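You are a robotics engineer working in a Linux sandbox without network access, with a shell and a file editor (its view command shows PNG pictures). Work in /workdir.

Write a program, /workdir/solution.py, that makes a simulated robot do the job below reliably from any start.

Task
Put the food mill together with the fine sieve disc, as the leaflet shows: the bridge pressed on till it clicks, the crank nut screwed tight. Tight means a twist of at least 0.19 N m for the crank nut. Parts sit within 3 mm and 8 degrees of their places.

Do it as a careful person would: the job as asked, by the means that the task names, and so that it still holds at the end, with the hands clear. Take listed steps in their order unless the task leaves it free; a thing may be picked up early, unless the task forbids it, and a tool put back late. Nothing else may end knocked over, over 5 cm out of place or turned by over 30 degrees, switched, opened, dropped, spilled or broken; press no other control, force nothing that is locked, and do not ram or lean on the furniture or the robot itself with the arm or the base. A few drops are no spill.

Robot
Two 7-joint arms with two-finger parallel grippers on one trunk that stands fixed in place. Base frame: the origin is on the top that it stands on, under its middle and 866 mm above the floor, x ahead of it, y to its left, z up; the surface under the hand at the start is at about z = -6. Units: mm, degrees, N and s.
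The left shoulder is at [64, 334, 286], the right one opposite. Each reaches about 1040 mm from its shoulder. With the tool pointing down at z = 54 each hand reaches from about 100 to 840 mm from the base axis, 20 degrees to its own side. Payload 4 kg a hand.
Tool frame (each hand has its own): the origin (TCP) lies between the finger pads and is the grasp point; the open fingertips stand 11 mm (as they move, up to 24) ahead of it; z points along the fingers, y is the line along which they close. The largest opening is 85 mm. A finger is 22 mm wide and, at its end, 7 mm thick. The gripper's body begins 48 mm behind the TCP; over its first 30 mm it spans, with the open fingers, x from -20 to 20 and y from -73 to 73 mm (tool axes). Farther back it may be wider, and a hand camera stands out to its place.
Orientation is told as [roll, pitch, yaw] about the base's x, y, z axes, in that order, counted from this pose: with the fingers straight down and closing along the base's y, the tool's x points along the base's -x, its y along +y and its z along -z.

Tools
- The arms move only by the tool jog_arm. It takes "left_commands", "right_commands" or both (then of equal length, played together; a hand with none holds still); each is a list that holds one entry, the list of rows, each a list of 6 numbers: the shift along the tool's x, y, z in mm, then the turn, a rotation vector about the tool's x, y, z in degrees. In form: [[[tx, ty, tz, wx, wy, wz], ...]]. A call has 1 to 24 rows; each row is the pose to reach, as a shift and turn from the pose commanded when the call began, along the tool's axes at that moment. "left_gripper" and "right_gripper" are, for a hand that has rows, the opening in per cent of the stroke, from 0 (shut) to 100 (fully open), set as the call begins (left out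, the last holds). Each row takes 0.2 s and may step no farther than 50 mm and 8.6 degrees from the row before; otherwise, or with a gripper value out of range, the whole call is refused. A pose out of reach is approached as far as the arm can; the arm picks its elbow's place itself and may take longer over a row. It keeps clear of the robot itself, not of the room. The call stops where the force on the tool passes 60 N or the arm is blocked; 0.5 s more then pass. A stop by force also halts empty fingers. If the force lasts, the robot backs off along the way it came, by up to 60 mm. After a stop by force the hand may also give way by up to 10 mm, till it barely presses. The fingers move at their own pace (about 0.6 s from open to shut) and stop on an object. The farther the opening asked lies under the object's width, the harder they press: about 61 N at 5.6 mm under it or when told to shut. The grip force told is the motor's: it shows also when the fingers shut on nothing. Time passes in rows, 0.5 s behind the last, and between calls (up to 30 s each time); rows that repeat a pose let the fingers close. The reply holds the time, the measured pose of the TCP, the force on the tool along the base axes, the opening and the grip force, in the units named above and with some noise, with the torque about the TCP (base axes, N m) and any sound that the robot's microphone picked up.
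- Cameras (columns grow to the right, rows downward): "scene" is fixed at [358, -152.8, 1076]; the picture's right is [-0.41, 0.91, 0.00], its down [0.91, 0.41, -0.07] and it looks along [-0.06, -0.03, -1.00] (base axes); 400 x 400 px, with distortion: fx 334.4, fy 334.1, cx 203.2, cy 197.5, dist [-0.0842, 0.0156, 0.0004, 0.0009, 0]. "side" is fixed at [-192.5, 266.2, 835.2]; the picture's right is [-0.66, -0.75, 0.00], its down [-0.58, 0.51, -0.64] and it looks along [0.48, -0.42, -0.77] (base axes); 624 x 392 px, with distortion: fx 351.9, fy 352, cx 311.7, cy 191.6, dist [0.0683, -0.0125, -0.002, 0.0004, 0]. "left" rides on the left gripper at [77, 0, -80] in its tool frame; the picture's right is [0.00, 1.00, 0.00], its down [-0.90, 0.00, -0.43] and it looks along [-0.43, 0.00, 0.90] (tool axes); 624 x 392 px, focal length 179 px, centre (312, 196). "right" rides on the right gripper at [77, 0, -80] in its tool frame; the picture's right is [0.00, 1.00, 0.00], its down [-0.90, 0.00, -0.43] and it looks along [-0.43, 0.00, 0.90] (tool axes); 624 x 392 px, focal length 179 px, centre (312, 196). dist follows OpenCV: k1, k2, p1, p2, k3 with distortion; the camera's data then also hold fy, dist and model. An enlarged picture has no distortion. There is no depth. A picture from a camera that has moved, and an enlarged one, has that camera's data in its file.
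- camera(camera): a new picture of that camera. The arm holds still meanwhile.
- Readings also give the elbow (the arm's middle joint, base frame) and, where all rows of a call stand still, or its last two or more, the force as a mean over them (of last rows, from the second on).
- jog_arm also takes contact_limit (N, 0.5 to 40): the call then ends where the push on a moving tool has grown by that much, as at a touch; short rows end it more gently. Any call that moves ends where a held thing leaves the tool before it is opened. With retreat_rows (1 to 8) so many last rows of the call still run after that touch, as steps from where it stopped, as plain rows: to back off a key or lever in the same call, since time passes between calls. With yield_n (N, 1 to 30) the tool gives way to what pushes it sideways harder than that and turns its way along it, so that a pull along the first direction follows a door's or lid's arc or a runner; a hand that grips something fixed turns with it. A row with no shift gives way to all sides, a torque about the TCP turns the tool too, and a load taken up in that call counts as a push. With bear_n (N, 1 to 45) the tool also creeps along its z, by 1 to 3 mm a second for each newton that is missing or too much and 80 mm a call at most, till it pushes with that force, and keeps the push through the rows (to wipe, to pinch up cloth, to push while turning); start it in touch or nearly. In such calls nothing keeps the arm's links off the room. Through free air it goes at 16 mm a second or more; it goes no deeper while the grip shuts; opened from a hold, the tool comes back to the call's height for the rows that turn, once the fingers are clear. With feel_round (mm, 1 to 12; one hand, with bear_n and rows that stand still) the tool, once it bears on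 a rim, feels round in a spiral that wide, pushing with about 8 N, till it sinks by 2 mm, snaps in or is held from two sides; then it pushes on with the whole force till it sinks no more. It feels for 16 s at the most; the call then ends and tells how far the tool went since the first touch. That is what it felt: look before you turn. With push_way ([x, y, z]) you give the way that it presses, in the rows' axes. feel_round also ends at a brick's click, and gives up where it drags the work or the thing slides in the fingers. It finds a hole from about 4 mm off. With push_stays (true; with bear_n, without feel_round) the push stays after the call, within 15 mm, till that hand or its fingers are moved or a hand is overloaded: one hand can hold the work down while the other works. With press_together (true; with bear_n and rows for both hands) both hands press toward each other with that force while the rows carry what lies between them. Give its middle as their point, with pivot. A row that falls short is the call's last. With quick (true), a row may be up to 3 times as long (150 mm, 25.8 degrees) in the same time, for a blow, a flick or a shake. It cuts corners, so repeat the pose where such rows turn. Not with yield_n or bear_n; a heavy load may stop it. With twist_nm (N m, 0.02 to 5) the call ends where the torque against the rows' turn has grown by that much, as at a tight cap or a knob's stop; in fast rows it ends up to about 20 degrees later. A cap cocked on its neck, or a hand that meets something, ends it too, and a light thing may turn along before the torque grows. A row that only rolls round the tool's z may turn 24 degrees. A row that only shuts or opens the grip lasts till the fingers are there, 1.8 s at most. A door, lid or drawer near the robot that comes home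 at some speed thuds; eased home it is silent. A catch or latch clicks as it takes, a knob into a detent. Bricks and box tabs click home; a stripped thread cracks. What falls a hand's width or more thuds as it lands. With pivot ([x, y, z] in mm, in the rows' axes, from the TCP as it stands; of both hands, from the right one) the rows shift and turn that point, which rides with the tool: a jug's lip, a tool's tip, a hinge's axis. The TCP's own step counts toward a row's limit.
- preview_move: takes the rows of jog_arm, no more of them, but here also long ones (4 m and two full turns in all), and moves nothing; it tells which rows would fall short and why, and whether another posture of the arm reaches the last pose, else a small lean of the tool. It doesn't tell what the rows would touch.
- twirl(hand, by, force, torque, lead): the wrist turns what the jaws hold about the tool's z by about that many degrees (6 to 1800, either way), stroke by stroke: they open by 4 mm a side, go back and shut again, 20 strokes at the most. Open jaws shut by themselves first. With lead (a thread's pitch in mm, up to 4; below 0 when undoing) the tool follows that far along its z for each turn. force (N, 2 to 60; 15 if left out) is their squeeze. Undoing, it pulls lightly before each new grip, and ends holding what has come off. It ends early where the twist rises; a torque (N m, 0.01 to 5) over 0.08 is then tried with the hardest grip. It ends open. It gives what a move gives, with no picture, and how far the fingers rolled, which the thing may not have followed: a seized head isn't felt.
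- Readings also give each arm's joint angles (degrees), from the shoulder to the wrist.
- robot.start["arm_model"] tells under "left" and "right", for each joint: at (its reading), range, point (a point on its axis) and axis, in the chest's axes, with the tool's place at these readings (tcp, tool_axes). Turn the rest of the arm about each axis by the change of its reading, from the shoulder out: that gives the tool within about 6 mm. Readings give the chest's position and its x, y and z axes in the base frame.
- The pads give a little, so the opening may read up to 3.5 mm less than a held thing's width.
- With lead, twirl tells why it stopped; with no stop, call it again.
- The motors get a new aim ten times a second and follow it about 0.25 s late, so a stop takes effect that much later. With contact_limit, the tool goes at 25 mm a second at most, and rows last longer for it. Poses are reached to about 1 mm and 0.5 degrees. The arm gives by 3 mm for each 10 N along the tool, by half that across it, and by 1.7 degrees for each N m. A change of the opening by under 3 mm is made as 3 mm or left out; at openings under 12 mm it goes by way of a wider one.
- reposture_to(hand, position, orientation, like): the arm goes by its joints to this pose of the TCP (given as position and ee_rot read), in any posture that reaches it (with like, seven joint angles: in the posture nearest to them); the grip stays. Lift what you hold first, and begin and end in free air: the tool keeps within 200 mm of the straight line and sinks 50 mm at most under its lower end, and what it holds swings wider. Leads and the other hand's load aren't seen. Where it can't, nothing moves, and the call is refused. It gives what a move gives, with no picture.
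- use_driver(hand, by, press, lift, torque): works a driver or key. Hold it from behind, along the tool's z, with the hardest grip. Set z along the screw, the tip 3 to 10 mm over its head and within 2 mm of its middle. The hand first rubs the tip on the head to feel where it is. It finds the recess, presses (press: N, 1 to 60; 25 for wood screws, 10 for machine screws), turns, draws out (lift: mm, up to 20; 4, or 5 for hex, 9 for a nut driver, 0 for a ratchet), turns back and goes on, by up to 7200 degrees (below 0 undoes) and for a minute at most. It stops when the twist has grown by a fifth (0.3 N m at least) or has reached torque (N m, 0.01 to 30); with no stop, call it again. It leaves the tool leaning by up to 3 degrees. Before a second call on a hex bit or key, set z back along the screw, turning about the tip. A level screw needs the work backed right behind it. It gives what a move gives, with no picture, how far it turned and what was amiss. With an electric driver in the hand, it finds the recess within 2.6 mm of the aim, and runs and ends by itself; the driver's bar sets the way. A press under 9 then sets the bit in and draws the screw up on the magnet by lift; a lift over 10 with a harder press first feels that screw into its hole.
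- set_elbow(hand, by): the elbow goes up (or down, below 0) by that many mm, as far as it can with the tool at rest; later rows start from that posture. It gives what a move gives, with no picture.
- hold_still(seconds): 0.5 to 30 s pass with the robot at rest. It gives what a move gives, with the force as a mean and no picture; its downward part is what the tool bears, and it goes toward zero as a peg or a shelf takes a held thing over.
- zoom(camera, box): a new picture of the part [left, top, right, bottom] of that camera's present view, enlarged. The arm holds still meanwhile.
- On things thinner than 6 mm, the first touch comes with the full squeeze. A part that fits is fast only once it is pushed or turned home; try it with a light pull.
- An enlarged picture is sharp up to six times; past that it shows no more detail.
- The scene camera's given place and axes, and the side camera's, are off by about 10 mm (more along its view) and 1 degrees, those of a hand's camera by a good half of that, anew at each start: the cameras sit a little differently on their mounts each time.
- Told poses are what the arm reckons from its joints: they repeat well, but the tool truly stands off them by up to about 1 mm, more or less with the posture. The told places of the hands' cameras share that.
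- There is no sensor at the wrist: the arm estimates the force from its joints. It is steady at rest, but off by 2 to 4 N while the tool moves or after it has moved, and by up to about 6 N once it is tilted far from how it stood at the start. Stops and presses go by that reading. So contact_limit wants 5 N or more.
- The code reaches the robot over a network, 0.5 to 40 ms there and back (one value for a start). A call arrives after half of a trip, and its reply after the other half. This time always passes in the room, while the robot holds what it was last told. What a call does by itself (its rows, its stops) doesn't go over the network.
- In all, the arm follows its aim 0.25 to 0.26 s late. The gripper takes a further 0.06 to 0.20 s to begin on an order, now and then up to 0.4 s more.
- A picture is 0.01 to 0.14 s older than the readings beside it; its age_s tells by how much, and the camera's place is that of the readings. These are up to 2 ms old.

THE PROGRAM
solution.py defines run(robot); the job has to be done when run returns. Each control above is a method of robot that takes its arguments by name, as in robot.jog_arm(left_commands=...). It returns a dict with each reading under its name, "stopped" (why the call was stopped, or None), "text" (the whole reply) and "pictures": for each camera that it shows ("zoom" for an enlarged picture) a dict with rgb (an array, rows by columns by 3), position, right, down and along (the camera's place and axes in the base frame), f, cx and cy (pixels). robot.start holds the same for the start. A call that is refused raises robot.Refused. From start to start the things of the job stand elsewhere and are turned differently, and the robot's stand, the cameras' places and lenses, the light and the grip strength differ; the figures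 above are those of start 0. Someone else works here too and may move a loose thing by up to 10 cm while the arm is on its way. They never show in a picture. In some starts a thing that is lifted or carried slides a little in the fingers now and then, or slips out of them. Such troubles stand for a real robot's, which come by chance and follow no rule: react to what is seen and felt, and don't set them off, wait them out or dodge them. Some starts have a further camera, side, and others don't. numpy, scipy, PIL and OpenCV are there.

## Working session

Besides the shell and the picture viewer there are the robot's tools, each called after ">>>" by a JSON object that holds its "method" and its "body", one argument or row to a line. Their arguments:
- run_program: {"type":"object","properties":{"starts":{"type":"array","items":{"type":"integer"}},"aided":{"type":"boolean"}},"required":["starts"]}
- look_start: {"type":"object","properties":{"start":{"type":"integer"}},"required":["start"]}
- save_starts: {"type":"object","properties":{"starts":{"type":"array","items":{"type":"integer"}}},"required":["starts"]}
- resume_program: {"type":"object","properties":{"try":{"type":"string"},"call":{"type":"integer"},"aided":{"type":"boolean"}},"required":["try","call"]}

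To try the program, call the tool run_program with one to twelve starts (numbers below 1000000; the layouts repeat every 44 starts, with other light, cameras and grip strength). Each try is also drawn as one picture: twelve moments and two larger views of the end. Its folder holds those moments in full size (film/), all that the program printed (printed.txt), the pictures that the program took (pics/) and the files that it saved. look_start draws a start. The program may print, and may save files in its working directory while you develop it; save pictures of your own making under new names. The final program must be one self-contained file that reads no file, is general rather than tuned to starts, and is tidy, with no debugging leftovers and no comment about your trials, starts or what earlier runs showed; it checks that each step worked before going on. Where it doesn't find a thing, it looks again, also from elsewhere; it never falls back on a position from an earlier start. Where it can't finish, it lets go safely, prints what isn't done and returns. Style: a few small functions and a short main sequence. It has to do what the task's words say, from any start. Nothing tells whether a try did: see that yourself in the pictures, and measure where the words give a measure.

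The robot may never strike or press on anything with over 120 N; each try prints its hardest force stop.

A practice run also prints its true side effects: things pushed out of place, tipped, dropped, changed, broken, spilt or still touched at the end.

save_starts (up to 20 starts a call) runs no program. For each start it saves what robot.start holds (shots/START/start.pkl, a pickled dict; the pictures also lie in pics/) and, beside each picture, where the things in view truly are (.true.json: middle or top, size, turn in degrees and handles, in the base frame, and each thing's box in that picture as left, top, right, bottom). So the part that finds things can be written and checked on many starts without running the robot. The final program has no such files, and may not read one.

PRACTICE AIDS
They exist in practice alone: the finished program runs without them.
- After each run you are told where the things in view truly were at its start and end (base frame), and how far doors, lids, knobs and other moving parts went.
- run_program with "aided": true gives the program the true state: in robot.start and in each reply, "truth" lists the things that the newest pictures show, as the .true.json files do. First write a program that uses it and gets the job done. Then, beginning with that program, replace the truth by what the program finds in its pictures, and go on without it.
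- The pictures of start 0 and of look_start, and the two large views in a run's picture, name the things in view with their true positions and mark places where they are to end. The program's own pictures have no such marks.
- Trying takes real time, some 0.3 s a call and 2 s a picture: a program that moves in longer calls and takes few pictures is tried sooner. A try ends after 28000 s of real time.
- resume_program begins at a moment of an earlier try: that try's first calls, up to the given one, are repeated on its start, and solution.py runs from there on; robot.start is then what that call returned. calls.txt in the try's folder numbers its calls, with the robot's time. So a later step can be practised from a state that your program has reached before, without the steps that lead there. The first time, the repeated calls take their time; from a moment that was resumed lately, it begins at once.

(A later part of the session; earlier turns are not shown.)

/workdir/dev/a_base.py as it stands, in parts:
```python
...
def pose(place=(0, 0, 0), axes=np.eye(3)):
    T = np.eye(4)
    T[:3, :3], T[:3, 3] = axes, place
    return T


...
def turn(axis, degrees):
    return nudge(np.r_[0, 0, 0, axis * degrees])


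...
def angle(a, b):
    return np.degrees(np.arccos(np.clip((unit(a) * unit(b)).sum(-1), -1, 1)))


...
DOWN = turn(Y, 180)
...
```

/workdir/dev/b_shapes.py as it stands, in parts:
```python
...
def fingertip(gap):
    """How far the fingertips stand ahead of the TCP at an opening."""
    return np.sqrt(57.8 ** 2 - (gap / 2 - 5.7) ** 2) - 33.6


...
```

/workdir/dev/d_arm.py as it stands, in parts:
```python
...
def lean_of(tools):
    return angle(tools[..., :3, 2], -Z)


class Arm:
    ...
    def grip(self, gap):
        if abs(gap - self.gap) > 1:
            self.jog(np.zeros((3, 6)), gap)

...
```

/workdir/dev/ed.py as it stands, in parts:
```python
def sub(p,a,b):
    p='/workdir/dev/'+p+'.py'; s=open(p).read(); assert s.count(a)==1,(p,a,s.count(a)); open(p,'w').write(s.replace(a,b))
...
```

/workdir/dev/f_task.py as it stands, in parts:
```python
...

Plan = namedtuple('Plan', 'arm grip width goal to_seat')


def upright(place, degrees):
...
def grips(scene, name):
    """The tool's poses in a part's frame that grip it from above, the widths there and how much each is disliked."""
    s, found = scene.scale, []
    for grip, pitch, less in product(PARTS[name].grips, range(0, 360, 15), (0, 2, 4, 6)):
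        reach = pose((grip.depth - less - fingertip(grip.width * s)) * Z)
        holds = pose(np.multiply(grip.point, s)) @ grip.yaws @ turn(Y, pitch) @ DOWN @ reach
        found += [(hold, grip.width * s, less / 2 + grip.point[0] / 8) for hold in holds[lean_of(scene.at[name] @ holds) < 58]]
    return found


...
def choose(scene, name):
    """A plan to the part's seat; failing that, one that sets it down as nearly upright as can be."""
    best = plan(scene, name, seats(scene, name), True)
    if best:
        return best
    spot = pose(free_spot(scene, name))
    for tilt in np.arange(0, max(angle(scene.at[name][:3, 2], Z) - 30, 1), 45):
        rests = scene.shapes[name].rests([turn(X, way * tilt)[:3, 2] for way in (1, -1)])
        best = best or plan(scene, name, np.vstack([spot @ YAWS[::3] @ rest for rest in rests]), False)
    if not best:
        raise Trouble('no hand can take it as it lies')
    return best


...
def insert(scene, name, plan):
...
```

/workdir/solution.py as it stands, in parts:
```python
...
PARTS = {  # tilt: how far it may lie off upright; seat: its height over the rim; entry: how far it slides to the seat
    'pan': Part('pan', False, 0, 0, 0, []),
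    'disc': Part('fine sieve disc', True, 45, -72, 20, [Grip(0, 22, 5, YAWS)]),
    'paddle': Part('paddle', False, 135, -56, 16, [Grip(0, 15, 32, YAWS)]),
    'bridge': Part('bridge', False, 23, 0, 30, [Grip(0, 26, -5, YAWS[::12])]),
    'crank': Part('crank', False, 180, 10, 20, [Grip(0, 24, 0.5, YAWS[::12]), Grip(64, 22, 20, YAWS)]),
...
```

```bash
cd /workdir; ls tmp; cat tmp/p1.py; cat dev/off.py; cat dev/mk.sh dev/build.sh dev/tr.sh; cat dev/dbg.py dev/dbg2.py dev/res.py dev/ed.py
```

```text
a.png
b.png
c.png
c1.py
d_arm_old.py
e1.py
e2.py
e3.py
exp1.py
exp2.py
exp3.py
exp4.py
g1.py
g2.py
g3.py
g4.py
g5.py
l.py
m.png
main1.py
o1.py
o2.py
o3.py
o4.py
o5.py
o6.py
o7.py
o8.py
p1.py
resmain.py
# offline plans over all layouts and odd poses
exec(open('/workdir/dev/off.py').read())
def clutter(v,t,w): return 0
def free_spot(scene,name): return np.r_[scene.at[name][:2,3],scene.table+6]
for st in map(int,sys.argv[1:]):
    s,P=trueposes(st);sc=scene_of(dict(scale=s,at=P,fitted=['pan']));o=[];t0=time.time()
    for name in ('disc','paddle','bridge','crank','nut'):
        T0=P[name];sh=sc.shapes[name];r=[]
        ups={'disc':[Z],'paddle':[unit(np.array([0,-.36,.93])),X,unit(np.array([0,-1,-.5]))],'bridge':[Z],'crank':[Z,Y,-Y,unit(np.array([-.47,0,-.88]))],'nut':[Z,X,-Z]}[name]
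        for rest in sh.rests(ups):
            sc.at[name]=upright((*T0[:2,3],sc.table+12),heading(T0))@rest
            try: p=choose(sc,name);r.append('%s%.0f/%.0f%s'%(p.arm.side[0],lean_of(sc.at[name]@p.grip),lean_of(p.goal@p.grip),'' if p.to_seat else '>%.0f'%angle(p.goal[:3,2],Z)))
            except Trouble: r.append('NONE')
        o.append(name[:3]+' '+','.join(r));sc.at[name]=seats(sc,name)[0];sc.fitted.append(name)
    print(st,crank_heading(sc),*o,'%.0fs'%(time.time()-t0),flush=True)
"""offline harness"""
import sys,json,glob,os,pickle
sys.path.insert(0,'/workdir/dev')
from mont import mont
for _f in ('a_base','b_shapes','c_vision','d_arm','dbg'): exec(open(f'/workdir/dev/{_f}.py').read())
class FakeRobot:
    def __init__(s,st): s.start=pickle.load(open(f'/workdir/shots/{st}/start.pkl','rb'))
def pic(f):
    j=json.load(open(f[:-4]+'.json')); j['rgb']=cv2.imread(f)[...,::-1].copy(); return j
def true(st):
    d={}
    for f in glob.glob(f'/workdir/shots/{st}/pics/*.true.json'):
        j=json.load(open(f))
        for t in j.get('things',j.get('truth')): d[t['name']]=t
    return d
FULL={'pan':('food mill pan',(0,-44.7,-44.1)),'disc':('fine sieve disc',(0,0,16)),'paddle':('mill paddle',(0,12.3,37)),'bridge':('mill bridge',(0,0,4)),'crank':('mill crank',(32,0,22.4)),'nut':('crank nut',(0,0,7))}
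def trueposes(st):
    t=true(st);s=t['food mill pan']['size'][0]/208
    return s,{n:pose(t[f]['centre'])@turn(Z,t[f]['yaw'])@pose(-s*np.array(c)) for n,(f,c) in FULL.items()}
for _f in ('e_scene','f_task','g_main'): exec(open(f'/workdir/dev/{_f}.py').read())
class Obj: pass
def run_log(run):
    f=open(f'/workdir/runs/{run}/views.pkl','rb');L=[]
    try:
        while True: L.append(pickle.load(f))
    except EOFError: return L
TOLD=Arm(FakeRobot(0),'left').told_mount
def run_views(run,a=0,b=99999,late_mount=True):
    """views of a run by call number"""
    L=[d for d in run_log(run)];V={}
    last={d['side']:d['mount'] for d in L}
    for d in L:
        f=f"/workdir/runs/{run}/v{d['no']:04d}.pkl"
        if not a<=d['no']<=b or d['no'] in V: continue
        if os.path.exists(f): p=pickle.load(open(f,'rb')); p['rgb']=cv2.imdecode(p['rgb'],1)
        elif (k:=[e['no'] for e in L].index(d['no']))<len(g:=sorted(glob.glob(f"/workdir/runs/{run}/pics/*_zoom.png"))): p=pic(g[k])
        else: continue
        arm=Obj();arm.side=d['side'];arm.gap=d['gap'];arm.told_mount=next(e['mount'] for e in L if e['side']==d['side']);arm.mount=last[d['side']] if late_mount else d['mount']
        sh=shapes_of(d['scale']) if d['load'] else None;arm.load=[(sh[n],T) for n,T in d['load']]
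        V[d['no']]=v=View(arm,p);v.d=d;v.no=d['no']
    return V
shapes_of=lru_cache(None)(mill_shapes)
def scene_of(d):
    s=Scene(FakeRobot(0));s.scale=d['scale'];s.shapes=shapes_of(s.scale);s.at=dict(d['at']);s.fitted=list(d['fitted'])
    if 'pan' in s.at: s.table=s.at['pan'][2,3]-100.3*s.scale
    return s
#!/bin/bash
# traced build: mk.sh [main file]
cd /workdir; cat dev/a_base.py dev/b_shapes.py dev/c_vision.py dev/d_arm.py dev/e_scene.py dev/f_task.py "${@:-dev/g_main.py}" dev/dbg.py dev/dbg2.py > solution.py; python3 -m pyflakes solution.py 2>/dev/null | grep -i "undefined"; python3 -c "import ast;ast.parse(open('solution.py').read())"
#!/bin/bash
cd /workdir; cat dev/a_base.py dev/b_shapes.py dev/c_vision.py dev/d_arm.py dev/e_scene.py dev/f_task.py dev/g_main.py > solution.py; python3 -c "import ast;ast.parse(open('solution.py').read())"; wc solution.py
#!/bin/bash
# short trace of runs
for r in "$@"; do echo "== $r"; grep "TROUBLE\|REPOST\|>>>\|lowered\|STEP.*False\|measure.*False\|stroke True\|plan.*\(False\|None\|left\)\|cpu\|Not done\|The food\|: " /workdir/runs/$r/trace.txt | grep -v "joints allow\|stroke False" | cut -c1-${W:-150}; done

# ---- debugging aids (dev only)
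import pickle, time
np.set_printoptions(precision=2, suppress=True, linewidth=200)
DATA=[]; LAST={}
def show(A,tag=''):
    r=LAST['reply']
    extra=[l for l in r['text'].split('\n') if not l.startswith(('left_','right_','chest','time_s')) and 'joints allow' not in l]
    print('  ',tag,A.side[0],r['time_s'],A.tool[:3,3],r[A.side+'_ee_rot'],'w',A.gap,r[A.side+'_gripper_force'],'F',A.force,*extra)
def truth(r): return {t['name']:t for t in r.get('truth',[])}
def overlay(view,items,name):
    im=view.rgb[...,::-1].copy()
    for shape,T,others in items:
        _,s,a=view.outline(shape,T,others); m=abs(view.misses(s,a,2.5))<1.5
        for q,o in zip(np.round(s).astype(int),m): cv2.circle(im,(int(q[0]),int(q[1])),0,(0,255,0) if o else (255,0,255),-1)
    im=im[::-1,::-1].copy()
    if name:
        LAST['n']=LAST.get('n',0)+1; cv2.imwrite('ov%03d_%s.png'%(LAST['n'],name),im)
    return im
def resumed(robot):
    st=robot.hold_still(seconds=0.5); st['pictures']={}
    for k in ('left','right'): st['pictures'].update(robot.camera(camera=k)['pictures'])
    class Rb:
        start=st
        def __getattr__(self,n): return getattr(robot,n)
    rb=Rb(); return Arm(rb,'left'),Arm(rb,'right')
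def snapshot(A,name,box=(200,130,424,270)):
    v=A.zoom(box); overlay(v,[],name)
def tr(robot,names=('crank nut','mill crank','mill paddle','food mill pan'),cam='right'):
    t=truth(robot.camera(camera=cam)); print('      TR',*[(n[-5:],t[n]['centre'],t[n]['yaw'],t[n].get('tilt')) for n in names if n in t])
class Ears:
    def __init__(s,r): s.r=r; s.start=r.start; s.Refused=r.Refused
    def __getattr__(s,n):
        def f(**k):
            o=getattr(s.r,n)(**k)
            for l in o['text'].split('\n'):
                if 'heard' in l or 'reach' in l: print('   >>>',n,o.get('time_s'),l[:150])
            return o
        return f

_note=Arm.note
def _n(self,reply): LAST['reply']=reply; return _note(self,reply)
Arm.note=_n
_rep=Arm.reposture
def _r(self,T):
    if T is self.berth: return _rep(self,T)
    print('   REPOSTURE',self.side,'from',self.polar(self.tool),'to',self.polar(T),'joints',self.joints,'want',self.posture(T[None])); show(self); _rep(self,T)
Arm.reposture=_r

# ---- tracing (dev only)
import traceback,builtins
def print(*a,**k):
    if 'file' in k: return builtins.print(*a,**k)
    with open('trace.txt','a') as f: builtins.print(*a,file=f)
    if str(a[0]).startswith(('Not done','The food','FAILED','END')): builtins.print(*a)
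def fmt(T): return '%s up%s h%.1f'%(T[:3,3].round(1),(T[:2,2]*57.3).round(1) if T[2,2]>.9 else T[:3,2].round(2),heading(T))
def now(): return '[%5.0f #%d]'%(LAST['reply']['time_s'],LAST.get('calls',0))
def nameof(shape): return next((k for k,v in LAST['scene'].shapes.items() if v is shape),'?')
def wrap(owner,name,after=None,before=None):
    f=owner[name] if isinstance(owner,dict) else getattr(owner,name)
    def g(*a,**k):
        if before: before(*a,**k)
        r=f(*a,**k)
        if after: after(r,*a,**k)
        return r
    if isinstance(owner,dict): owner[name]=g
    else: setattr(owner,name,g)
G_=globals()
class Count:
    def __init__(s,r): s.r=r; s.start=r.start; s.Refused=r.Refused
    def __getattr__(s,n):
        def f(**k):
            LAST['calls']=LAST.get('calls',0)+1
            o=getattr(s.r,n)(**k)
            with open('log.txt','a') as f: print('#%d'%LAST['calls'],n,{a:((len(b[0]),np.round(b[0][-1],1).tolist()) if 'commands' in a else b) for a,b in k.items()},'|',' | '.join(l for l in o['text'].split('\n') if not l.startswith(('chest',)) and 'elbow' not in l),file=f)
            for l in o['text'].split('\n'):
                if 'heard' in l or 'reach' in l or ('stopped' in l and 'as much as was asked' not in l) or 'feel_round' in k and not l.startswith(('left_','right_','chest','time_s')): print('   >>>',now(),n,k.get('bear_n',''),l[:170])
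            if o.get('truth'): LAST['truth']={**LAST.get('truth',{}),**truth(o)}
            return o
        return f
def _scene(r,self,robot): LAST['scene']=self
wrap(Scene,'__init__',_scene)
def _view(r,v,arm,picture):
    v.no=LAST.get('calls',0); sc=LAST.get('scene')
    if picture: pickle.dump({**picture,'rgb':cv2.imencode('.webp',picture['rgb'],[cv2.IMWRITE_WEBP_QUALITY,101])[1]},open('v%04d.pkl'%v.no,'wb'))
    if sc:
        with open('views.pkl','ab') as f: pickle.dump(dict(no=v.no,side=arm.side,gap=arm.gap,mount=arm.mount,load=[(nameof(s),T) for s,T in arm.load],scale=sc.scale,at=dict(sc.at),fitted=list(sc.fitted),by=[x.name for x in traceback.extract_stack()[-9:] if x.name!='g']),f)
wrap(View,'__init__',_view)
def _fit(r,views,shape,T,spread,others=()):
    by=[x.name for x in traceback.extract_stack()[:-1] if x.name not in('g','<listcomp>')][-1]
    LAST['fit']=(views,shape,r,others)
    if by in('sightings','<genexpr>') or by=='check_load' and spread[0]>4 and r[1]<LAST['sc']+.05: return
    LAST['sc']=r[1]
    with open('fits.pkl','ab') as f: pickle.dump(dict(nos=[v.no for v in views],by=by,name=nameof(shape),T0=T,T=r[0],score=r[1],spread=spread),f)
    print('   fit',now(),by,nameof(shape),'%.2f'%r[1],fmt(r[0]),'d',as_six(inv(T)@r[0]).round(1))
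    if by!='review' or nameof(shape) not in LAST['scene'].fitted[:-1]:
        cv2.imwrite('ov%03d_%s_%s.jpg'%(views[-1].no,by,nameof(shape)),np.hstack([overlay(v,[(shape,r[0],others)],None) for v in views]))
wrap(G_,'fit',_fit)
wrap(Scene,'sightings',lambda r,s,n,views,t:print(now(),'sightings',n,len(views),t,[np.int32(T[:3,3]).tolist() for T in r]))
wrap(Scene,'measure',lambda r,s,n,g:print(now(),'measure',n,r,*([[round(float(blackness(v,LAST['fit'][2][0][:3]@(0,0,7,1))),2) for v in LAST['fit'][0]]] if n=='nut' else [[count_holes(v,LAST['fit'][2][0],s.shapes[n].radius) for v in LAST['fit'][0]]] if n=='disc' else [])))
wrap(Scene,'calibrate',lambda r,s,a,f,g:print(now(),'calibrate',a.side,r,'scale %.3f'%s.scale,'table %.1f'%s.table,'mount',as_six(inv(a.told_mount)@a.mount),fmt(s.at['pan']) if r else '',np.array([match([v],hand_shape(v.gap),v.tool) for v in f])))
wrap(G_,'plan',lambda r,s,n,goals,ts:print(now(),'plan',n,ts,r and (r.arm.side,r.grip[:3,3].round(1),'lean %.0f/%.0f'%(lean_of(s.at[n]@r.grip),lean_of(r.goal@r.grip)),fmt(r.goal))))
wrap(G_,'pick',lambda r,s,n,p:print(now(),'picked',n,p.arm.gap,'of %.1f'%p.width,'slid',as_six(p.grip@p.arm.load[0][1]).round(1)))
wrap(G_,'lower',lambda r,a,goal,e:print(now(),'lowered %.1f'%r,'off',as_six(inv(goal)@a.tool@a.load[0][1]).round(1),'F',a.force))
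class Dummy: pass
wrap(G_,'attempt',lambda r,s,t,*a:(print(now(),'STEP',t,r),_view(0,Dummy(),s.right,0)))
wrap(G_,'roll',lambda r,a,d:LAST.__setitem__('rolls',LAST.get('rolls',[])+['%.0f%s'%(a.polar(a.tool)[6],'!' if a.reply['stopped'] else '')]))
wrap(G_,'twist_on_knob',lambda r,s,i:LAST['rolls'].append(':%.3f '%r))
wrap(G_,'stroke',lambda r,s,*i:print(now(),'stroke',r,s.past_snug,''.join(LAST.pop('rolls')),s.right.tool[:3,3],s.right.force))
wrap(G_,'grip_nut',lambda r,s,x:print(now(),'grip_nut',s.right.gap,s.right.tool[:3,3],s.right.force,s.right.joints[6]))
wrap(G_,'cage_knob',lambda r,s:print(now(),'caged',s.left.gap,'lean %.0f'%lean_of(s.left.tool),s.left.joints,r))
def _tr(self,*a): print(now(),'TROUBLE',*a,[x.name for x in traceback.extract_stack()[-9:-1] if x.name!='g']); Exception.__init__(self,*a)
Trouble.__init__=_tr
if 'run' in G_:
    _run=run
    def run(robot):
        t0=time.process_time(); _run(Count(robot)); print('cpu %.0f'%(time.process_time()-t0))
#!/usr/bin/env python3
"""res.py RUN CALL STEP : build a solution.py that resumes at STEPS[STEP] with the state saved in that run"""
import sys,pickle,subprocess
run,call,step=sys.argv[1],int(sys.argv[2]),int(sys.argv[3])
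f=open(f'/workdir/runs/{run}/views.pkl','rb');M={};last=None
try:
    while True:
        d=pickle.load(f)
        if d['no']>call: break
        M[d['side']]=d['mount'].tolist();last=d
except EOFError: pass
fitted=['pan','disc','paddle','bridge',None,'crank','nut'][:step];fitted=[n for n in fitted if n]
code=f'''
def run(robot):
    st=robot.hold_still(seconds=0.5); st['pictures']={{}}
    for k in ('left','right'): st['pictures'].update(robot.camera(camera=k)['pictures'])
    robot.start=st; LAST['calls']+={call}
    scene=Scene(robot);M={M}
    for a in scene.arms: a.mount=np.array(M[a.side])
    scene.scale={last['scale']};scene.shapes=mill_shapes(scene.scale);scene.fitted={fitted}
    scene.at={{k:np.array(v) for k,v in { {k:v.tolist() for k,v in last['at'].items()} }.items()}}
    scene.table=scene.at['pan'][2,3]-100.3*scene.scale
    for t,s in STEPS[{step}:{sys.argv[4] if len(sys.argv)>4 else ''}]:
        if not attempt(scene,t,s,4): print('FAILED',t);return
    print('END')
'''
open('/workdir/tmp/resmain.py','w').write(code)
subprocess.run('bash /workdir/dev/mk.sh dev/g_main.py tmp/resmain.py',shell=True)
def sub(p,a,b):
    p='/workdir/dev/'+p+'.py'; s=open(p).read(); assert s.count(a)==1,(p,a,s.count(a)); open(p,'w').write(s.replace(a,b))
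def swap(p,a,b,new):
    """replace from the text a up to (not including) the text b"""
    p='/workdir/dev/'+p+'.py'; s=open(p).read(); i=s.index(a); j=s.index(b,i+1) if b else len(s); open(p,'w').write(s[:i]+new+s[j:])
```

```bash
cd /workdir && ls runs shots | head -100; nproc; free -g
```

```text
runs:
004_start0
005_start34
006_start34
007_start13
007_start34
007_start39
007_start7
008_start23
009_start23
010_start23
011_start23
012_start23
013_start23
014_start23
015_start23
016_start23
017_start23
018_start23
019_start23
020_start23
021_start0
021_start35
022_start0
023_start0
024_start0
025_start44
025_start48
025_start51
025_start57
026_start44
027_start44
027_start48
027_start51
027_start57

shots:
0
1
10
11
12
13
14
15
16
17
18
19
2
20
21
22
23
24
25
26
27
28
29
3
30
31
32
33
34
35
36
37
38
39
4
40
41
42
43
5
6
7
8
9
2
               total        used        free      shared  buff/cache   available
Mem:               3           0           3           0           0           3
Swap:              0           0           0
```

```bash
cd /workdir && timeout 500 python3 tmp/p1.py 0 3
```

```text
0 90 dis r0/0 pad r21/0,r47/45>0,r27/45>45 bri NONE cra r0/0,r0/45>45,r45/45>0,NONE nut r15/15,NONE,r15/31>135 7s
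3 90 dis l15/15 pad l21/0,r52/45>0,r27/45>45 bri NONE cra l0/0,l45/45>0,r45/45>0,NONE nut l0/0,NONE,r15/31>135 7s
```

View /workdir/start0/pics/000_scene.png

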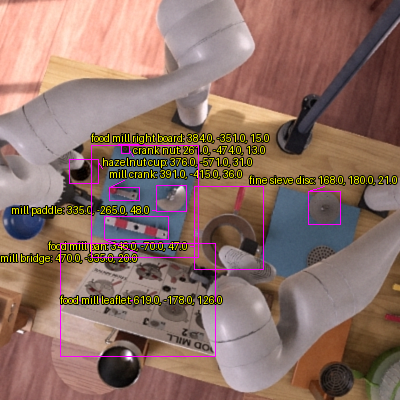

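```bash
cd /workdir && for r in 025_start44 025_start48 025_start51 025_start57 027_start44 027_start48 027_start51 027_start57; do echo "== $r"; cat runs/$r/printed.txt runs/$r/trace.txt 2>/dev/null | grep "picked\|slipped\|thud" | cut -c1-170; done
```

```text
== 025_start44
[  173 #91] picked disc 20.8 of 21.2 slid [-0.1 -0.2 -0.1  0.3 -0.2  1. ]
[  250 #133] picked paddle 14.5 of 14.5 slid [ 0.4  1.1  0.9  0.3  0.1 -0.3]
[  252 #134] TROUBLE it slipped out of the fingers ['insert', 'hover', 'travel', 'rise', 'move', 'jog', '_n', 'note']
put in the paddle: it slipped out of the fingers
[  284 #153] picked paddle 14.5 of 14.5 slid [-0.1 -0.1  1.6 -0.4  0.1 -0.3]
[  360 #193] picked bridge 24.8 of 25.0 slid [-0.   0.   0.3 -0.   0.2  0.1]
[  466 #248] picked crank 23.1 of 23.1 slid [ 0.5 -0.   0.1 -0.3 -0.2 -0.2]
[  540 #289] picked nut 26.4 of 26.0 slid [-1.8  0.3  1.1  0.2  4.2 -2.9]
== 025_start48
== 025_start51
== 025_start57
== 027_start44
[  178 #91] picked disc 20.8 of 21.1 slid [-0.5 -0.7  0.5  0.1 -0.1  0.1]
[  257 #133] picked paddle 14.5 of 14.4 slid [-0.1  0.   0.4  0.1 -0.1 -0.5]
[  331 #171] picked bridge 24.8 of 25.0 slid [ 0.2 -0.3  1.6 -1.3 -0.   0.1]
[  439 #223] picked crank 23.1 of 23.0 slid [ 0.3 -0.1  0.1  0.3 -0.6  0.5]
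[  509 #261] picked nut 25.7 of 25.9 slid [-0.4 -0.4  0.5  0.3 -0.5 -0.1]
== 027_start48
[  308 #163] picked disc 21.6 of 21.7 slid [ 0.  -0.1 -0.1  0.2 -0.3 -0.6]
[  384 #200] picked paddle 14.8 of 14.8 slid [ 0.9  1.6  0.6 -0.   0.1 -0.2]
[  460 #240] picked bridge 25.6 of 25.6 slid [-0.1 -0.   0.7 -3.5 -0.3  0.1]
[  557 #288] TROUBLE it slipped out of the fingers ['attempt', 'put_on', 'pick', 'move', 'jog', '_n', 'note']
put on the crank: it slipped out of the fingers
[  588 #306] TROUBLE it slipped out of the fingers ['attempt', 'put_on', 'pick', 'move', 'jog', '_n', 'note']
put on the crank: it slipped out of the fingers
[  619 #325] picked crank 23.8 of 23.7 slid [-0.7 -0.  -0.1 -0.  -0.  -0.4]
   >>> [  622 #327] jog_arm  heard: thud
[  624 #327] TROUBLE it slipped out of the fingers ['put_on', 'insert', 'hover', 'travel', 'sweep', 'jog', '_n', 'note']
put on the crank: it slipped out of the fingers
== 027_start51
== 027_start57
[  217 #115] picked disc 21.6 of 22.0 slid [-0.3 -0.1 -0.3  0.1  0.5  0.2]
[  296 #154] picked paddle 14.8 of 15.0 slid [-0.1  0.2  1.1  0.2 -0.  -0.1]
[  366 #191] picked bridge 26.0 of 26.0 slid [ 0.5  0.1 -0.5  0.4  0.7  0. ]
[  461 #240] picked crank 24.0 of 24.0 slid [ 0.8  0.1 -0.   0.1 -0.5 -0.4]
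[ 1082 #525] picked nut 26.4 of 27.0 slid [-0.6  1.  -0.9  2.1 -1.2  0.6]
```

```bash
cd /workdir && cat dev/lg.py; grep -a "^#28[5-9] \|^#30[3-7] \|^#32[1-8] " runs/027_start48/log.txt | sed 's/left_[^|]*|//g' | cut -c1-520
```

```text
#!/usr/bin/env python3
"""lg.py RUN side from to : compact call log"""
import sys,re
run,side=sys.argv[1:3];a,b=(int(sys.argv[3]),int(sys.argv[4])) if len(sys.argv)>3 else (0,99999)
for l in open(f'/workdir/runs/{run}/log.txt'):
    n=int(l.split()[0][1:]);head,*rest=l.strip().split(' | ')
    if not a<=n<=b or side not in head or 'zoom' in head: continue
    d=dict(x.split(': ',1) for x in rest if ': ' in x)
    ex=[x[:90] for x in rest if not x.startswith(('left_','right_','time_s')) and 'joints allow' not in x]
    j=[round(v) for v in eval(d[side+'_joint angles'])]
    print(re.sub(r"left_|right_|'|commands: |\.0\b|jog_arm ","",head)[:95].replace(', ',','),'>',d['time_s'],d[side+'_position'].replace(' ',''),[round(v) for v in eval(d[side+'_ee_rot'])],'F',d[side+'_contact_force'].replace(' ',''),'w',d[side+'_grip_width'],*([j] if 'J' in sys.argv else []),*ex)
#285 jog_arm {'contact_limit': 8, ' time_s: 552.6 |        right_position: [300.2, -539.4, 369.7] | right_ee_rot: [0.2, -0.1, -179.9] | right_contact_force: [0.8, 1.8, -0.1] | right_ft_torque: [-0.02, 0.15, -0.12] | right_grip_width: 85.3 | right_gripper_force: 0.0 | right_joint angles: [9.2, -0.9, 50.2, 95.6, 0.9, 84.9, 41.0] | left joints allow a turn about the tool's z of: [200.0, -250.0]
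#286 jog_arm {' time_s: 553.9 |         right_position: [300.2, -539.4, 369.7] | right_ee_rot: [0.2, -0.1, -179.9] | right_contact_force: [0.7, 1.8, -0.1] | right_mean force: [0.73, 1.79, -0.1] | right_ft_torque: [-0.02, 0.14, -0.12] | right_grip_width: 85.3 | right_gripper_force: 0.0 | right_joint angles: [9.2, -0.9, 50.2, 95.6, 0.9, 84.9, 41.0] | left joints allow a turn about the tool's z of: [200.0, -250.0]
#287 jog_arm {' time_s: 555.5 |         right_position: [300.2, -539.4, 369.7] | right_ee_rot: [0.2, -0.1, -179.9] | right_contact_force: [0.8, 1.7, -0.1] | right_mean force: [0.74, 1.75, -0.11] | right_ft_torque: [-0.01, 0.15, -0.11] | right_grip_width: 85.3 | right_gripper_force: 0.2 | right_joint angles: [9.2, -0.8, 50.2, 95.6, 0.9, 84.9, 41.0] | left joints allow a turn about the tool's z of: [200.0, -250.0]
#288 jog_arm {' time_s: 557.4 |        right_position: [300.2, -539.4, 369.7] | right_ee_rot: [0.2, -0.1, -179.9] | right_contact_force: [0.8, 1.8, -0.2] | right_ft_torque: [-0.01, 0.15, -0.12] | right_grip_width: 85.3 | right_gripper_force: 0.2 | right_joint angles: [9.2, -0.8, 50.2, 95.6, 0.9, 84.9, 41.0] | left joints allow a turn about the tool's z of: [200.0, -250.0] | stopped in row 8 (left hand): the held thing left the tool; the commanded pose is now the measured one
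#289 jog_arm {' time_s: 558.9 |         right_position: [300.2, -539.4, 369.7] | right_ee_rot: [0.2, -0.1, -179.9] | right_contact_force: [0.8, 1.8, -0.1] | right_mean force: [0.78, 1.8, -0.16] | right_ft_torque: [-0.02, 0.15, -0.12] | right_grip_width: 85.3 | right_gripper_force: 0.0 | right_joint angles: [9.2, -0.9, 50.2, 95.6, 0.9, 84.9, 41.0] | left joints allow a turn about the tool's z of: [200.0, -250.0]
#303 jog_arm {'contact_limit': 8, ' time_s: 583.2 |        right_position: [300.2, -539.4, 369.7] | right_ee_rot: [0.2, -0.1, -179.9] | right_contact_force: [0.8, 1.9, 0.0] | right_ft_torque: [-0.04, 0.15, -0.12] | right_grip_width: 85.3 | right_gripper_force: 0.0 | right_joint angles: [9.1, -0.9, 50.2, 95.6, 0.9, 84.9, 41.0] | left joints allow a turn about the tool's z of: [210.0, -240.0]
#304 jog_arm {' time_s: 584.8 |         right_position: [300.2, -539.4, 369.7] | right_ee_rot: [0.2, -0.1, -179.9] | right_contact_force: [0.8, 2.0, 0.0] | right_mean force: [0.77, 1.9, 0.01] | right_ft_torque: [-0.06, 0.16, -0.12] | right_grip_width: 85.3 | right_gripper_force: 0.0 | right_joint angles: [9.1, -0.8, 50.2, 95.6, 0.9, 84.9, 41.0] | left joints allow a turn about the tool's z of: [210.0, -240.0]
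#305 jog_arm {' time_s: 586.1 |         right_position: [300.2, -539.4, 369.7] | right_ee_rot: [0.2, -0.1, -179.9] | right_contact_force: [0.8, 2.0, -0.1] | right_mean force: [0.75, 1.95, 0.01] | right_ft_torque: [-0.05, 0.15, -0.12] | right_grip_width: 85.3 | right_gripper_force: 0.2 | right_joint angles: [9.1, -0.8, 50.2, 95.6, 0.9, 84.9, 41.0] | left joints allow a turn about the tool's z of: [210.0, -240.0]
#306 jog_arm {' time_s: 587.7 |        right_position: [300.2, -539.4, 369.7] | right_ee_rot: [0.2, -0.1, -179.9] | right_contact_force: [0.8, 1.9, 0.0] | right_ft_torque: [-0.04, 0.15, -0.12] | right_grip_width: 85.3 | right_gripper_force: 0.1 | right_joint angles: [9.1, -0.8, 50.2, 95.6, 0.9, 84.9, 41.0] | left joints allow a turn about the tool's z of: [210.0, -240.0] | stopped in row 7 (left hand): the held thing left the tool; the commanded pose is now the measured one
#307 jog_arm {' time_s: 589.0 |         right_position: [300.2, -539.4, 369.7] | right_ee_rot: [0.2, -0.1, -179.9] | right_contact_force: [0.7, 2.0, 0.1] | right_mean force: [0.71, 1.99, 0.04] | right_ft_torque: [-0.05, 0.15, -0.12] | right_grip_width: 85.3 | right_gripper_force: 0.1 | right_joint angles: [9.1, -0.8, 50.2, 95.6, 0.9, 84.9, 41.0] | left joints allow a turn about the tool's z of: [210.0, -240.0]
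#321 jog_arm {'contact_limit': 8, ' time_s: 614.4 |        right_position: [300.2, -539.4, 369.7] | right_ee_rot: [0.2, -0.1, -179.9] | right_contact_force: [0.8, 1.9, 0.1] | right_ft_torque: [-0.04, 0.16, -0.11] | right_grip_width: 85.3 | right_gripper_force: 0.1 | right_joint angles: [9.1, -0.8, 50.2, 95.6, 0.9, 84.9, 41.0] | left joints allow a turn about the tool's z of: [210.0, -240.0]
#322 jog_arm {' time_s: 615.8 |         right_position: [300.2, -539.4, 369.7] | right_ee_rot: [0.2, -0.1, -179.9] | right_contact_force: [0.8, 1.9, 0.1] | right_mean force: [0.81, 1.94, 0.1] | right_ft_torque: [-0.04, 0.16, -0.12] | right_grip_width: 85.3 | right_gripper_force: 0.0 | right_joint angles: [9.1, -0.8, 50.2, 95.6, 0.9, 84.9, 41.0] | left joints allow a turn about the tool's z of: [210.0, -240.0]
#323 jog_arm {' time_s: 617.1 |         right_position: [300.2, -539.4, 369.7] | right_ee_rot: [0.2, -0.1, -179.9] | right_contact_force: [0.8, 1.9, 0.1] | right_mean force: [0.8, 1.92, 0.12] | right_ft_torque: [-0.05, 0.16, -0.12] | right_grip_width: 85.3 | right_gripper_force: 0.1 | right_joint angles: [9.1, -0.8, 50.2, 95.6, 0.9, 84.9, 41.0] | left joints allow a turn about the tool's z of: [210.0, -240.0]
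#324 jog_arm {' time_s: 619.1 |        right_position: [300.2, -539.4, 369.7] | right_ee_rot: [0.2, -0.1, -179.9] | right_contact_force: [0.9, 2.0, 0.2] | right_ft_torque: [-0.05, 0.16, -0.11] | right_grip_width: 85.3 | right_gripper_force: 0.0 | right_joint angles: [9.1, -0.8, 50.2, 95.6, 0.9, 84.9, 41.0] | left joints allow a turn about the tool's z of: [210.0, -240.0]
#325 zoom {'camera': 'left', 'box': [201, 112, 435, 259]} | 2.67 times; it has an f, cx and cy of its own
#326 jog_arm {' time_s: 621.7 |        right_position: [300.2, -539.4, 369.7] | right_ee_rot: [0.2, -0.1, -179.9] | right_contact_force: [0.9, 1.9, 0.1] | right_ft_torque: [-0.05, 0.15, -0.11] | right_grip_width: 85.3 | right_gripper_force: 0.1 | right_joint angles: [9.1, -0.9, 50.1, 95.6, 0.9, 84.9, 41.0] | left joints allow a turn about the tool's z of: [210.0, -240.0]
#327 jog_arm {' time_s: 623.7 |        right_position: [300.2, -539.4, 369.6] | right_ee_rot: [0.2, -0.1, -180.0] | right_contact_force: [0.8, 1.9, 0.0] | right_ft_torque: [-0.05, 0.16, -0.12] | right_grip_width: 85.3 | right_gripper_force: 0.1 | right_joint angles: [9.1, -0.8, 50.2, 95.5, 0.9, 84.9, 41.0] | left joints allow a turn about the tool's z of: [270.0, -150.0] | heard: thud | stopped in row 9 (left hand): the held thing left the tool; the commanded pose is now the measured one
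#328 jog_arm {' time_s: 625.1 |         right_position: [300.2, -539.4, 369.7] | right_ee_rot: [0.2, -0.1, -179.9] | right_contact_force: [0.7, 2.0, 0.1] | right_mean force: [0.8, 1.93, 0.12] | right_ft_torque: [-0.06, 0.15, -0.12] | right_grip_width: 85.3 | right_gripper_force: 0.0 | right_joint angles: [9.1, -0.9, 50.1, 95.6, 0.9, 84.9, 41.0] | left joints allow a turn about the tool's z of: [270.0, -150.0]
```

```bash
cd /workdir && python3 dev/lg.py 027_start48 left 283 330 | cut -c1-220 | grep -v "^#29[1-9]\|^#31[0-9]"; grep -a "crank" runs/027_start48/trace.txt | head -14 | cut -c1-150; python3 dev/lg.py 025_start44 right 129 136 | cut -c1-200;  python3 dev/lg.py 025_start44 left 129 136 | cut -c1-200
```

```text
#283 {commands: (5,[1.4,1.3,97.8,-0.2,-0,0.1])} > 548.7 [269.3,-109.3,112.0] [0, -1, 88] F [0.6,0.4,-0.1] w 37.4
#285 {contact_limit: 8,commands: (15,[0.6,-0.5,69.9,0.2,0.3,-0.2])} > 552.6 [270.5,-109.3,42.3] [0, 0, 88] F [0.5,0.4,1.1] w 37.4
#286 {commands: (3,[0,0,0,0,0,0]),gripper: 31.36788648026497} > 553.9 [270.5,-109.3,42.3] [0, 0, 88] F [0.5,0.4,1.1] w 26.6
#287 {commands: (3,[0,0,0,0,0,0]),gripper: 0} > 555.5 [270.5,-109.4,42.3] [0, 0, 88] F [0.5,0.5,1.5] w 24.1
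#288 {commands: (8,[-0.2,-0.2,-30,0,-0,0])} > 557.4 [270.4,-109.8,72.7] [0, 0, 88] F [1.6,0.4,-2.2] w 0.0 stopped in row 8 (left hand): the held thing left the tool; the commanded pose is now the 
#289 {commands: (3,[0,0,0,0,0,0]),gripper: 10.588235294117647} > 558.9 [270.4,-109.7,72.7] [0, 0, 88] F [1.6,0.4,-2.3] w 10.1
#290 {commands: (8,[0,0,-60,-0,0,0])} > 561.1 [269.8,-109.9,132.9] [0, 0, 88] F [-0.5,0.7,0.2] w 10.1
#300 {commands: (14,[-29.6,-3.2,110.1,-16.9,-1.4,-95.4])} > 577.8 [268.6,-113.3,209.2] [0, 0, 96] F [0.3,0.4,0.8] w 37.4
#301 {commands: (5,[0.9,-0.3,97.1,0.2,0,0.2])} > 579.4 [269.0,-113.6,111.9] [0, 0, 96] F [1.3,-0.5,-0.2] w 37.4
#303 {contact_limit: 8,commands: (15,[-0.3,-0.6,69.7,0.1,0,0.2])} > 583.2 [270.1,-112.7,42.4] [0, 0, 96] F [1.6,0.0,-0.5] w 37.4
#304 {commands: (3,[0,0,0,0,0,0]),gripper: 31.36788648026497} > 584.8 [270.1,-112.7,42.4] [0, 0, 96] F [1.7,0.0,-0.4] w 26.6
#305 {commands: (3,[0,0,0,0,0,0]),gripper: 0} > 586.1 [270.2,-112.7,42.4] [0, 0, 96] F [1.6,0.1,-0.3] w 23.8
#306 {commands: (8,[-0.2,-0.1,-30,-0,0,-0])} > 587.7 [270.0,-113.5,69.8] [0, 0, 96] F [0.1,-0.2,-1.3] w 0.0 stopped in row 7 (left hand): the held thing left the tool; the commanded pose is now the 
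#307 {commands: (3,[0,0,0,0,0,0]),gripper: 10.588235294117647} > 589.0 [270.1,-113.4,69.8] [0, 0, 96] F [0.3,0.0,-1.4] w 10.1
#308 {commands: (7,[0,0,-60,0,-0,-0])} > 591.0 [269.3,-113.8,130.1] [0, 0, 96] F [-0.4,0.0,-1.3] w 10.1
#309 {commands: (5,[-0.4,-0.3,-79.9,0,-0,-0])} > 592.5 [269.4,-113.9,209.6] [0, 0, 96] F [0.5,-0.9,-0.8] w 10.1
#321 {contact_limit: 8,commands: (16,[-0,-0.1,70.3,-0.1,0.1,-0])} > 614.4 [271.5,-116.4,41.5] [0, 0, 96] F [0.2,0.7,1.4] w 37.4
#322 {commands: (3,[0,0,0,0,0,0]),gripper: 31.36788648026497} > 615.8 [271.5,-116.4,41.5] [0, 0, 96] F [0.2,0.7,1.4] w 26.6
#323 {commands: (3,[0,0,0,0,0,0]),gripper: 0} > 617.1 [271.6,-116.4,41.6] [0, 0, 96] F [0.2,0.6,1.3] w 23.8
#324 {commands: (7,[-0.3,-0.1,-30,-0,0,0])} > 619.1 [271.8,-116.1,71.4] [0, -1, 96] F [1.2,0.1,-2.0] w 23.8
#326 {commands: (8,[-1.5,-0.2,-138.6,0,-0,-0])} > 621.7 [271.2,-116.2,210.7] [0, 0, 96] F [0.3,-0.7,-1.9] w 23.8
#327 {commands: (20,[-304.3,-84.4,3.5,-0.7,0,-152.9])} > 623.7 [329.0,14.2,210.7] [0, 0, 157] F [0.9,-0.1,-0.3] w 0.0 heard: thud stopped in row 9 (left hand): the held thing left the tool; the commanded pose is now the 
#328 {commands: (3,[0,0,0,0,0,0]),gripper: 10.588235294117647} > 625.1 [329.1,14.4,210.5] [0, 0, 157] F [0.6,-0.6,-0.4] w 10.1
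#329 {commands: (6,[12.3,170.2,-99.8,-0.1,-0.1,21.8])} > 626.8 [272.2,-147.0,310.3] [0, 0, 135] F [1.1,0.4,-1.1] w 10.1
#330 {commands: (2,[0.7,-0.7,0.3,0,0.1,0.1])} > 627.8 [273.6,-147.4,310.2] [0, 0, 135] F [0.9,0.8,-0.7] w 10.1
[  516 #272] sightings crank 10 45 [[270, -109, 16], [220, 242, 29], [201, 219, 8], [241, 107, 16]]
   fit [  539 #279] measure crank 0.83 [ 270.6 -108.5   18.2] up[-0.5 -0.6] h-92.1 d [ 0.  0. -0. -0. -0. -0.]
[  539 #279] measure crank True
[  539 #279] plan crank True ('left', array([ 0. , -0. , 24.4]), 'lean 1/0', '[324.2 194.5 107.4] up[0. 0.] h68.3')
   fit [  549 #284] still_there crank 0.91 [ 270.2 -108.8   17.8] up[-0.4 -0.5] h-92.1 d [ 0.2 -0.4 -0.4 -0.1 -0.1  0.1]
put on the crank: it slipped out of the fingers
   fit [  572 #298] measure crank 0.77 [ 269.5 -112.9   17.7] up[-0.2 -0.4] h-84.0 d [-0.  -0.   0.  -0.1  0.  -0. ]
[  572 #298] measure crank True
[  572 #298] plan crank True ('left', array([ 0. , -0. , 24.4]), 'lean 0/0', '[324.2 194.5 107.4] up[0. 0.] h68.3')
   fit [  579 #302] still_there crank 0.94 [ 269.7 -112.6   17.9] up[-0.2 -0.4] h-84.1 d [-0.3  0.3  0.1 -0.1  0.  -0. ]
put on the crank: it slipped out of the fingers
   fit [  602 #316] measure crank 0.84 [ 271.4 -115.8   17.7] up[-0.  -0.6] h-84.2 d [ 0.  0. -0. -0. -0. -0.]
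[  602 #316] measure crank True
[  602 #316] plan crank True ('left', array([ 0. , -0. , 24.4]), 'lean 1/0', '[324.2 194.5 107.4] up[0. 0.] h68.3')
#129 {contact_limit: 8,commands: (16,[-1.2,-0.3,70.2,0.2,-0.1,0.2])} > 245.4 [323.5,-271.1,66.2] [13, 2, -171] F [-0.8,0.3,0.0] w 28.7
#130 {commands: (3,[0,0,0,0,0,0]),gripper: 20.530632834376963} > 246.7 [323.5,-271.1,66.1] [13, 2, -171] F [-0.9,0.3,0.0] w 16.8
#131 {commands: (3,[0,0,0,0,0,0]),gripper: 0} > 248.2 [323.6,-271.1,66.1] [13, 2, -171] F [-0.9,0.4,-0.1] w 14.5
#132 {commands: (8,[1.1,6.6,-29.2,0,-0,-0])} > 250.3 [324.2,-270.8,95.8] [13, 2, -171] F [-1.0,-1.3,-1.3] w 14.5
#134 {commands: (7,[4.2,25.3,-111.3,0,-0,-0])} > 251.9 [323.4,-271.2,168.1] [13, 2, -171] F [-0.8,0.9,-0.1] w 0.0 stopped in row 4 (right hand): the held thing left the tool; the commanded pose is now
#135 {commands: (3,[0,0,0,0,0,0]),gripper: 10.588235294117647} > 253.2 [323.5,-271.1,168.0] [13, 2, -171] F [-0.5,0.9,0.1] w 9.9
#136 {commands: (8,[0,0,-60,0,0,0])} > 255.3 [319.1,-258.0,226.7] [13, 2, -171] F [0.2,-0.3,-0.3] w 9.9
```

```bash
cd /workdir && cat > tmp/x.py <<'E'
import sys; sys.path.insert(0,'dev')
from ed import *
sub('f_task','''    for grip, pitch, less in product(PARTS[name].grips, range(0, 360, 15), (0, 2, 4, 6)):
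        reach = pose((grip.depth - less - fingertip(grip.width * s)) * Z)
        holds = pose(np.multiply(grip.point, s)) @ grip.yaws @ turn(Y, pitch) @ DOWN @ reach
        found += [(hold, grip.width * s, less / 2 + grip.point[0] / 8) for hold in holds[lean_of(scene.at[name] @ holds) < 58]]
''','''    for grip, pitch, (aside, less) in product(PARTS[name].grips, range(0, 360, 15), SHORT_GRIPS):
        reach = pose((aside, 0, max(grip.depth - less, 1.5) - fingertip(grip.width * s)))
        holds = pose(np.multiply(grip.point, s)) @ grip.yaws @ turn(Y, pitch) @ DOWN @ reach
        dislike = (abs(aside) + less) / 2 + grip.point[0] / 8
        found += [(hold, grip.width * s, dislike) for hold in holds[lean_of(scene.at[name] @ holds) < 58]]
''')
sub('f_task',"Plan = namedtuple('Plan', 'arm grip width goal to_seat')\n","Plan = namedtuple('Plan', 'arm grip width goal to_seat')\nSHORT_GRIPS = ((0, 0), (0, 2), (0, 4), (0, 7), (5, 2), (-5, 2))  # how far a grip may be off centre and short of its depth\n")
sub('f_task',"max(angle(scene.at[name][:3, 2], Z) - 30, 1), 45)","max(angle(scene.at[name][:3, 2], Z) - 15, 1), 22.5)")
E
python3 tmp/x.py; timeout 550 python3 tmp/p1.py 0 3 4 7 8 13 17 23 37 39
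```

```text
0 90 dis r0/0 pad r21/0,r47/45>0,r44/53>23 bri r0/0 cra r0/0,r15/52>23,r45/45>0,r13/47>135 nut r15/15,NONE,r15/53>112 15s
3 90 dis l15/15 pad l21/0,r52/45>0,r42/52>23 bri l0/0 cra l0/0,l45/45>0,r45/45>0,r13/47>135 nut l0/0,NONE,l15/53>112 15s
4 90 dis l30/30 pad l21/0,r45/45>0,l42/52>23 bri l0/0 cra l0/0,l45/45>0,r45/45>0,r13/47>135 nut l0/0,NONE,l15/53>112 14s
7 90 dis l15/15 pad l21/0,r52/45>0,r44/53>23 bri r0/0 cra r0/0,l45/45>0,r45/45>0,r13/47>135 nut l0/0,NONE,l15/53>112 14s
8 90 dis l15/15 pad l21/0,r47/45>0,r42/52>23 bri l0/0 cra l0/0,l45/45>0,r45/45>0,r13/47>135 nut l0/0,NONE,l15/53>112 15s
13 90 dis l15/15 pad l21/0,r45/45>0,l30/47>45 bri l0/0 cra l0/0,l45/45>0,r45/45>0,r13/47>135 nut l0/0,NONE,r15/53>112 15s
17 90 dis r0/0 pad r21/0,r47/45>0,l42/52>23 bri r0/0 cra r0/0,r0/45>45,r15/52>23,r13/47>135 nut r15/15,NONE,l15/53>112 16s
23 90 dis l0/0 pad l21/0,r45/45>0,l44/53>23 bri l0/0 cra l0/0,l45/45>0,r45/45>0,r13/47>135 nut l0/0,NONE,r15/53>112 15s
37 90 dis l15/15 pad l21/0,r45/45>0,r42/52>23 bri l0/0 cra l0/0,l45/45>0,r45/45>0,r13/47>135 nut l0/0,NONE,l15/53>112 15s
39 80 dis r0/0 pad r21/0,r47/45>0,l42/52>23 bri r0/0 cra l0/0,l30/37>23,r45/45>0,r13/47>135 nut l0/0,NONE,l15/53>112 15s
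```

```bash
cd /workdir && cat > tmp/x.py <<'E'
import sys; sys.path.insert(0,'dev')
from ed import *
sub('f_task',"PARTS[name].grips, range(0, 360, 15), SHORT_GRIPS","PARTS[name].grips, np.arange(0, 360, 7.5), SHORT_GRIPS")
E
python3 tmp/x.py; (timeout 550 python3 tmp/p1.py 0 3 4 7 8 & timeout 550 python3 tmp/p1.py 13 17 23 37 39; wait)
```

```text
0 90 dis r0/0 pad r21/0,r40/52>0,r44/53>23 bri r0/0 cra r0/0,r15/52>23,r45/45>0,r13/47>135 nut r8/8,r38/53>0,r22/45>112 31s
13 90 dis l15/15 pad l21/0,r38/53>0,l19/53>45 bri l0/0 cra l0/0,l52/37>0,r45/45>0,r13/47>135 nut l0/0,r52/38>0,r22/46>112 32s
3 90 dis l22/23 pad l21/0,l38/53>0,r42/52>23 bri l0/0 cra l0/0,l52/37>0,r45/45>0,r13/47>135 nut l0/0,l38/53>0,l15/53>112 32s
17 90 dis r0/0 pad r21/0,r47/45>0,l42/52>23 bri r0/0 cra r0/0,r0/45>45,r38/53>0,r13/47>135 nut r15/15,r38/53>0,l15/53>112 33s
4 90 dis l22/23 pad l21/0,r38/53>0,l42/52>23 bri l0/0 cra l0/0,l38/52>0,r38/53>0,r13/47>135 nut l0/0,r52/38>0,l15/53>112 30s
23 90 dis l0/0 pad l21/0,r45/45>0,l44/53>23 bri l0/0 cra l0/0,l45/45>0,r45/45>0,r13/47>135 nut l0/0,l38/53>0,r15/53>112 32s
7 90 dis l15/15 pad l21/0,r56/52>0,r44/53>23 bri r0/0 cra r0/0,l45/45>0,r45/45>0,r13/47>135 nut l0/0,l38/53>0,l15/53>112 31s
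37 90 dis l8/8 pad l21/0,r45/45>0,r42/52>23 bri l0/0 cra l0/0,l38/52>0,r45/45>0,r13/47>135 nut l0/0,NONE,l22/45>112 36s
8 90 dis l15/15 pad l21/0,r47/45>0,r42/52>23 bri l0/0 cra l0/0,l38/52>0,r45/45>0,r13/47>135 nut l0/0,r38/53>0,l15/53>112 32s
39 80 dis r0/0 pad r21/0,r47/45>0,l42/52>23 bri r0/0 cra l0/0,l52/37>0,r45/45>0,r13/47>135 nut l0/0,NONE,l15/53>112 33s
```

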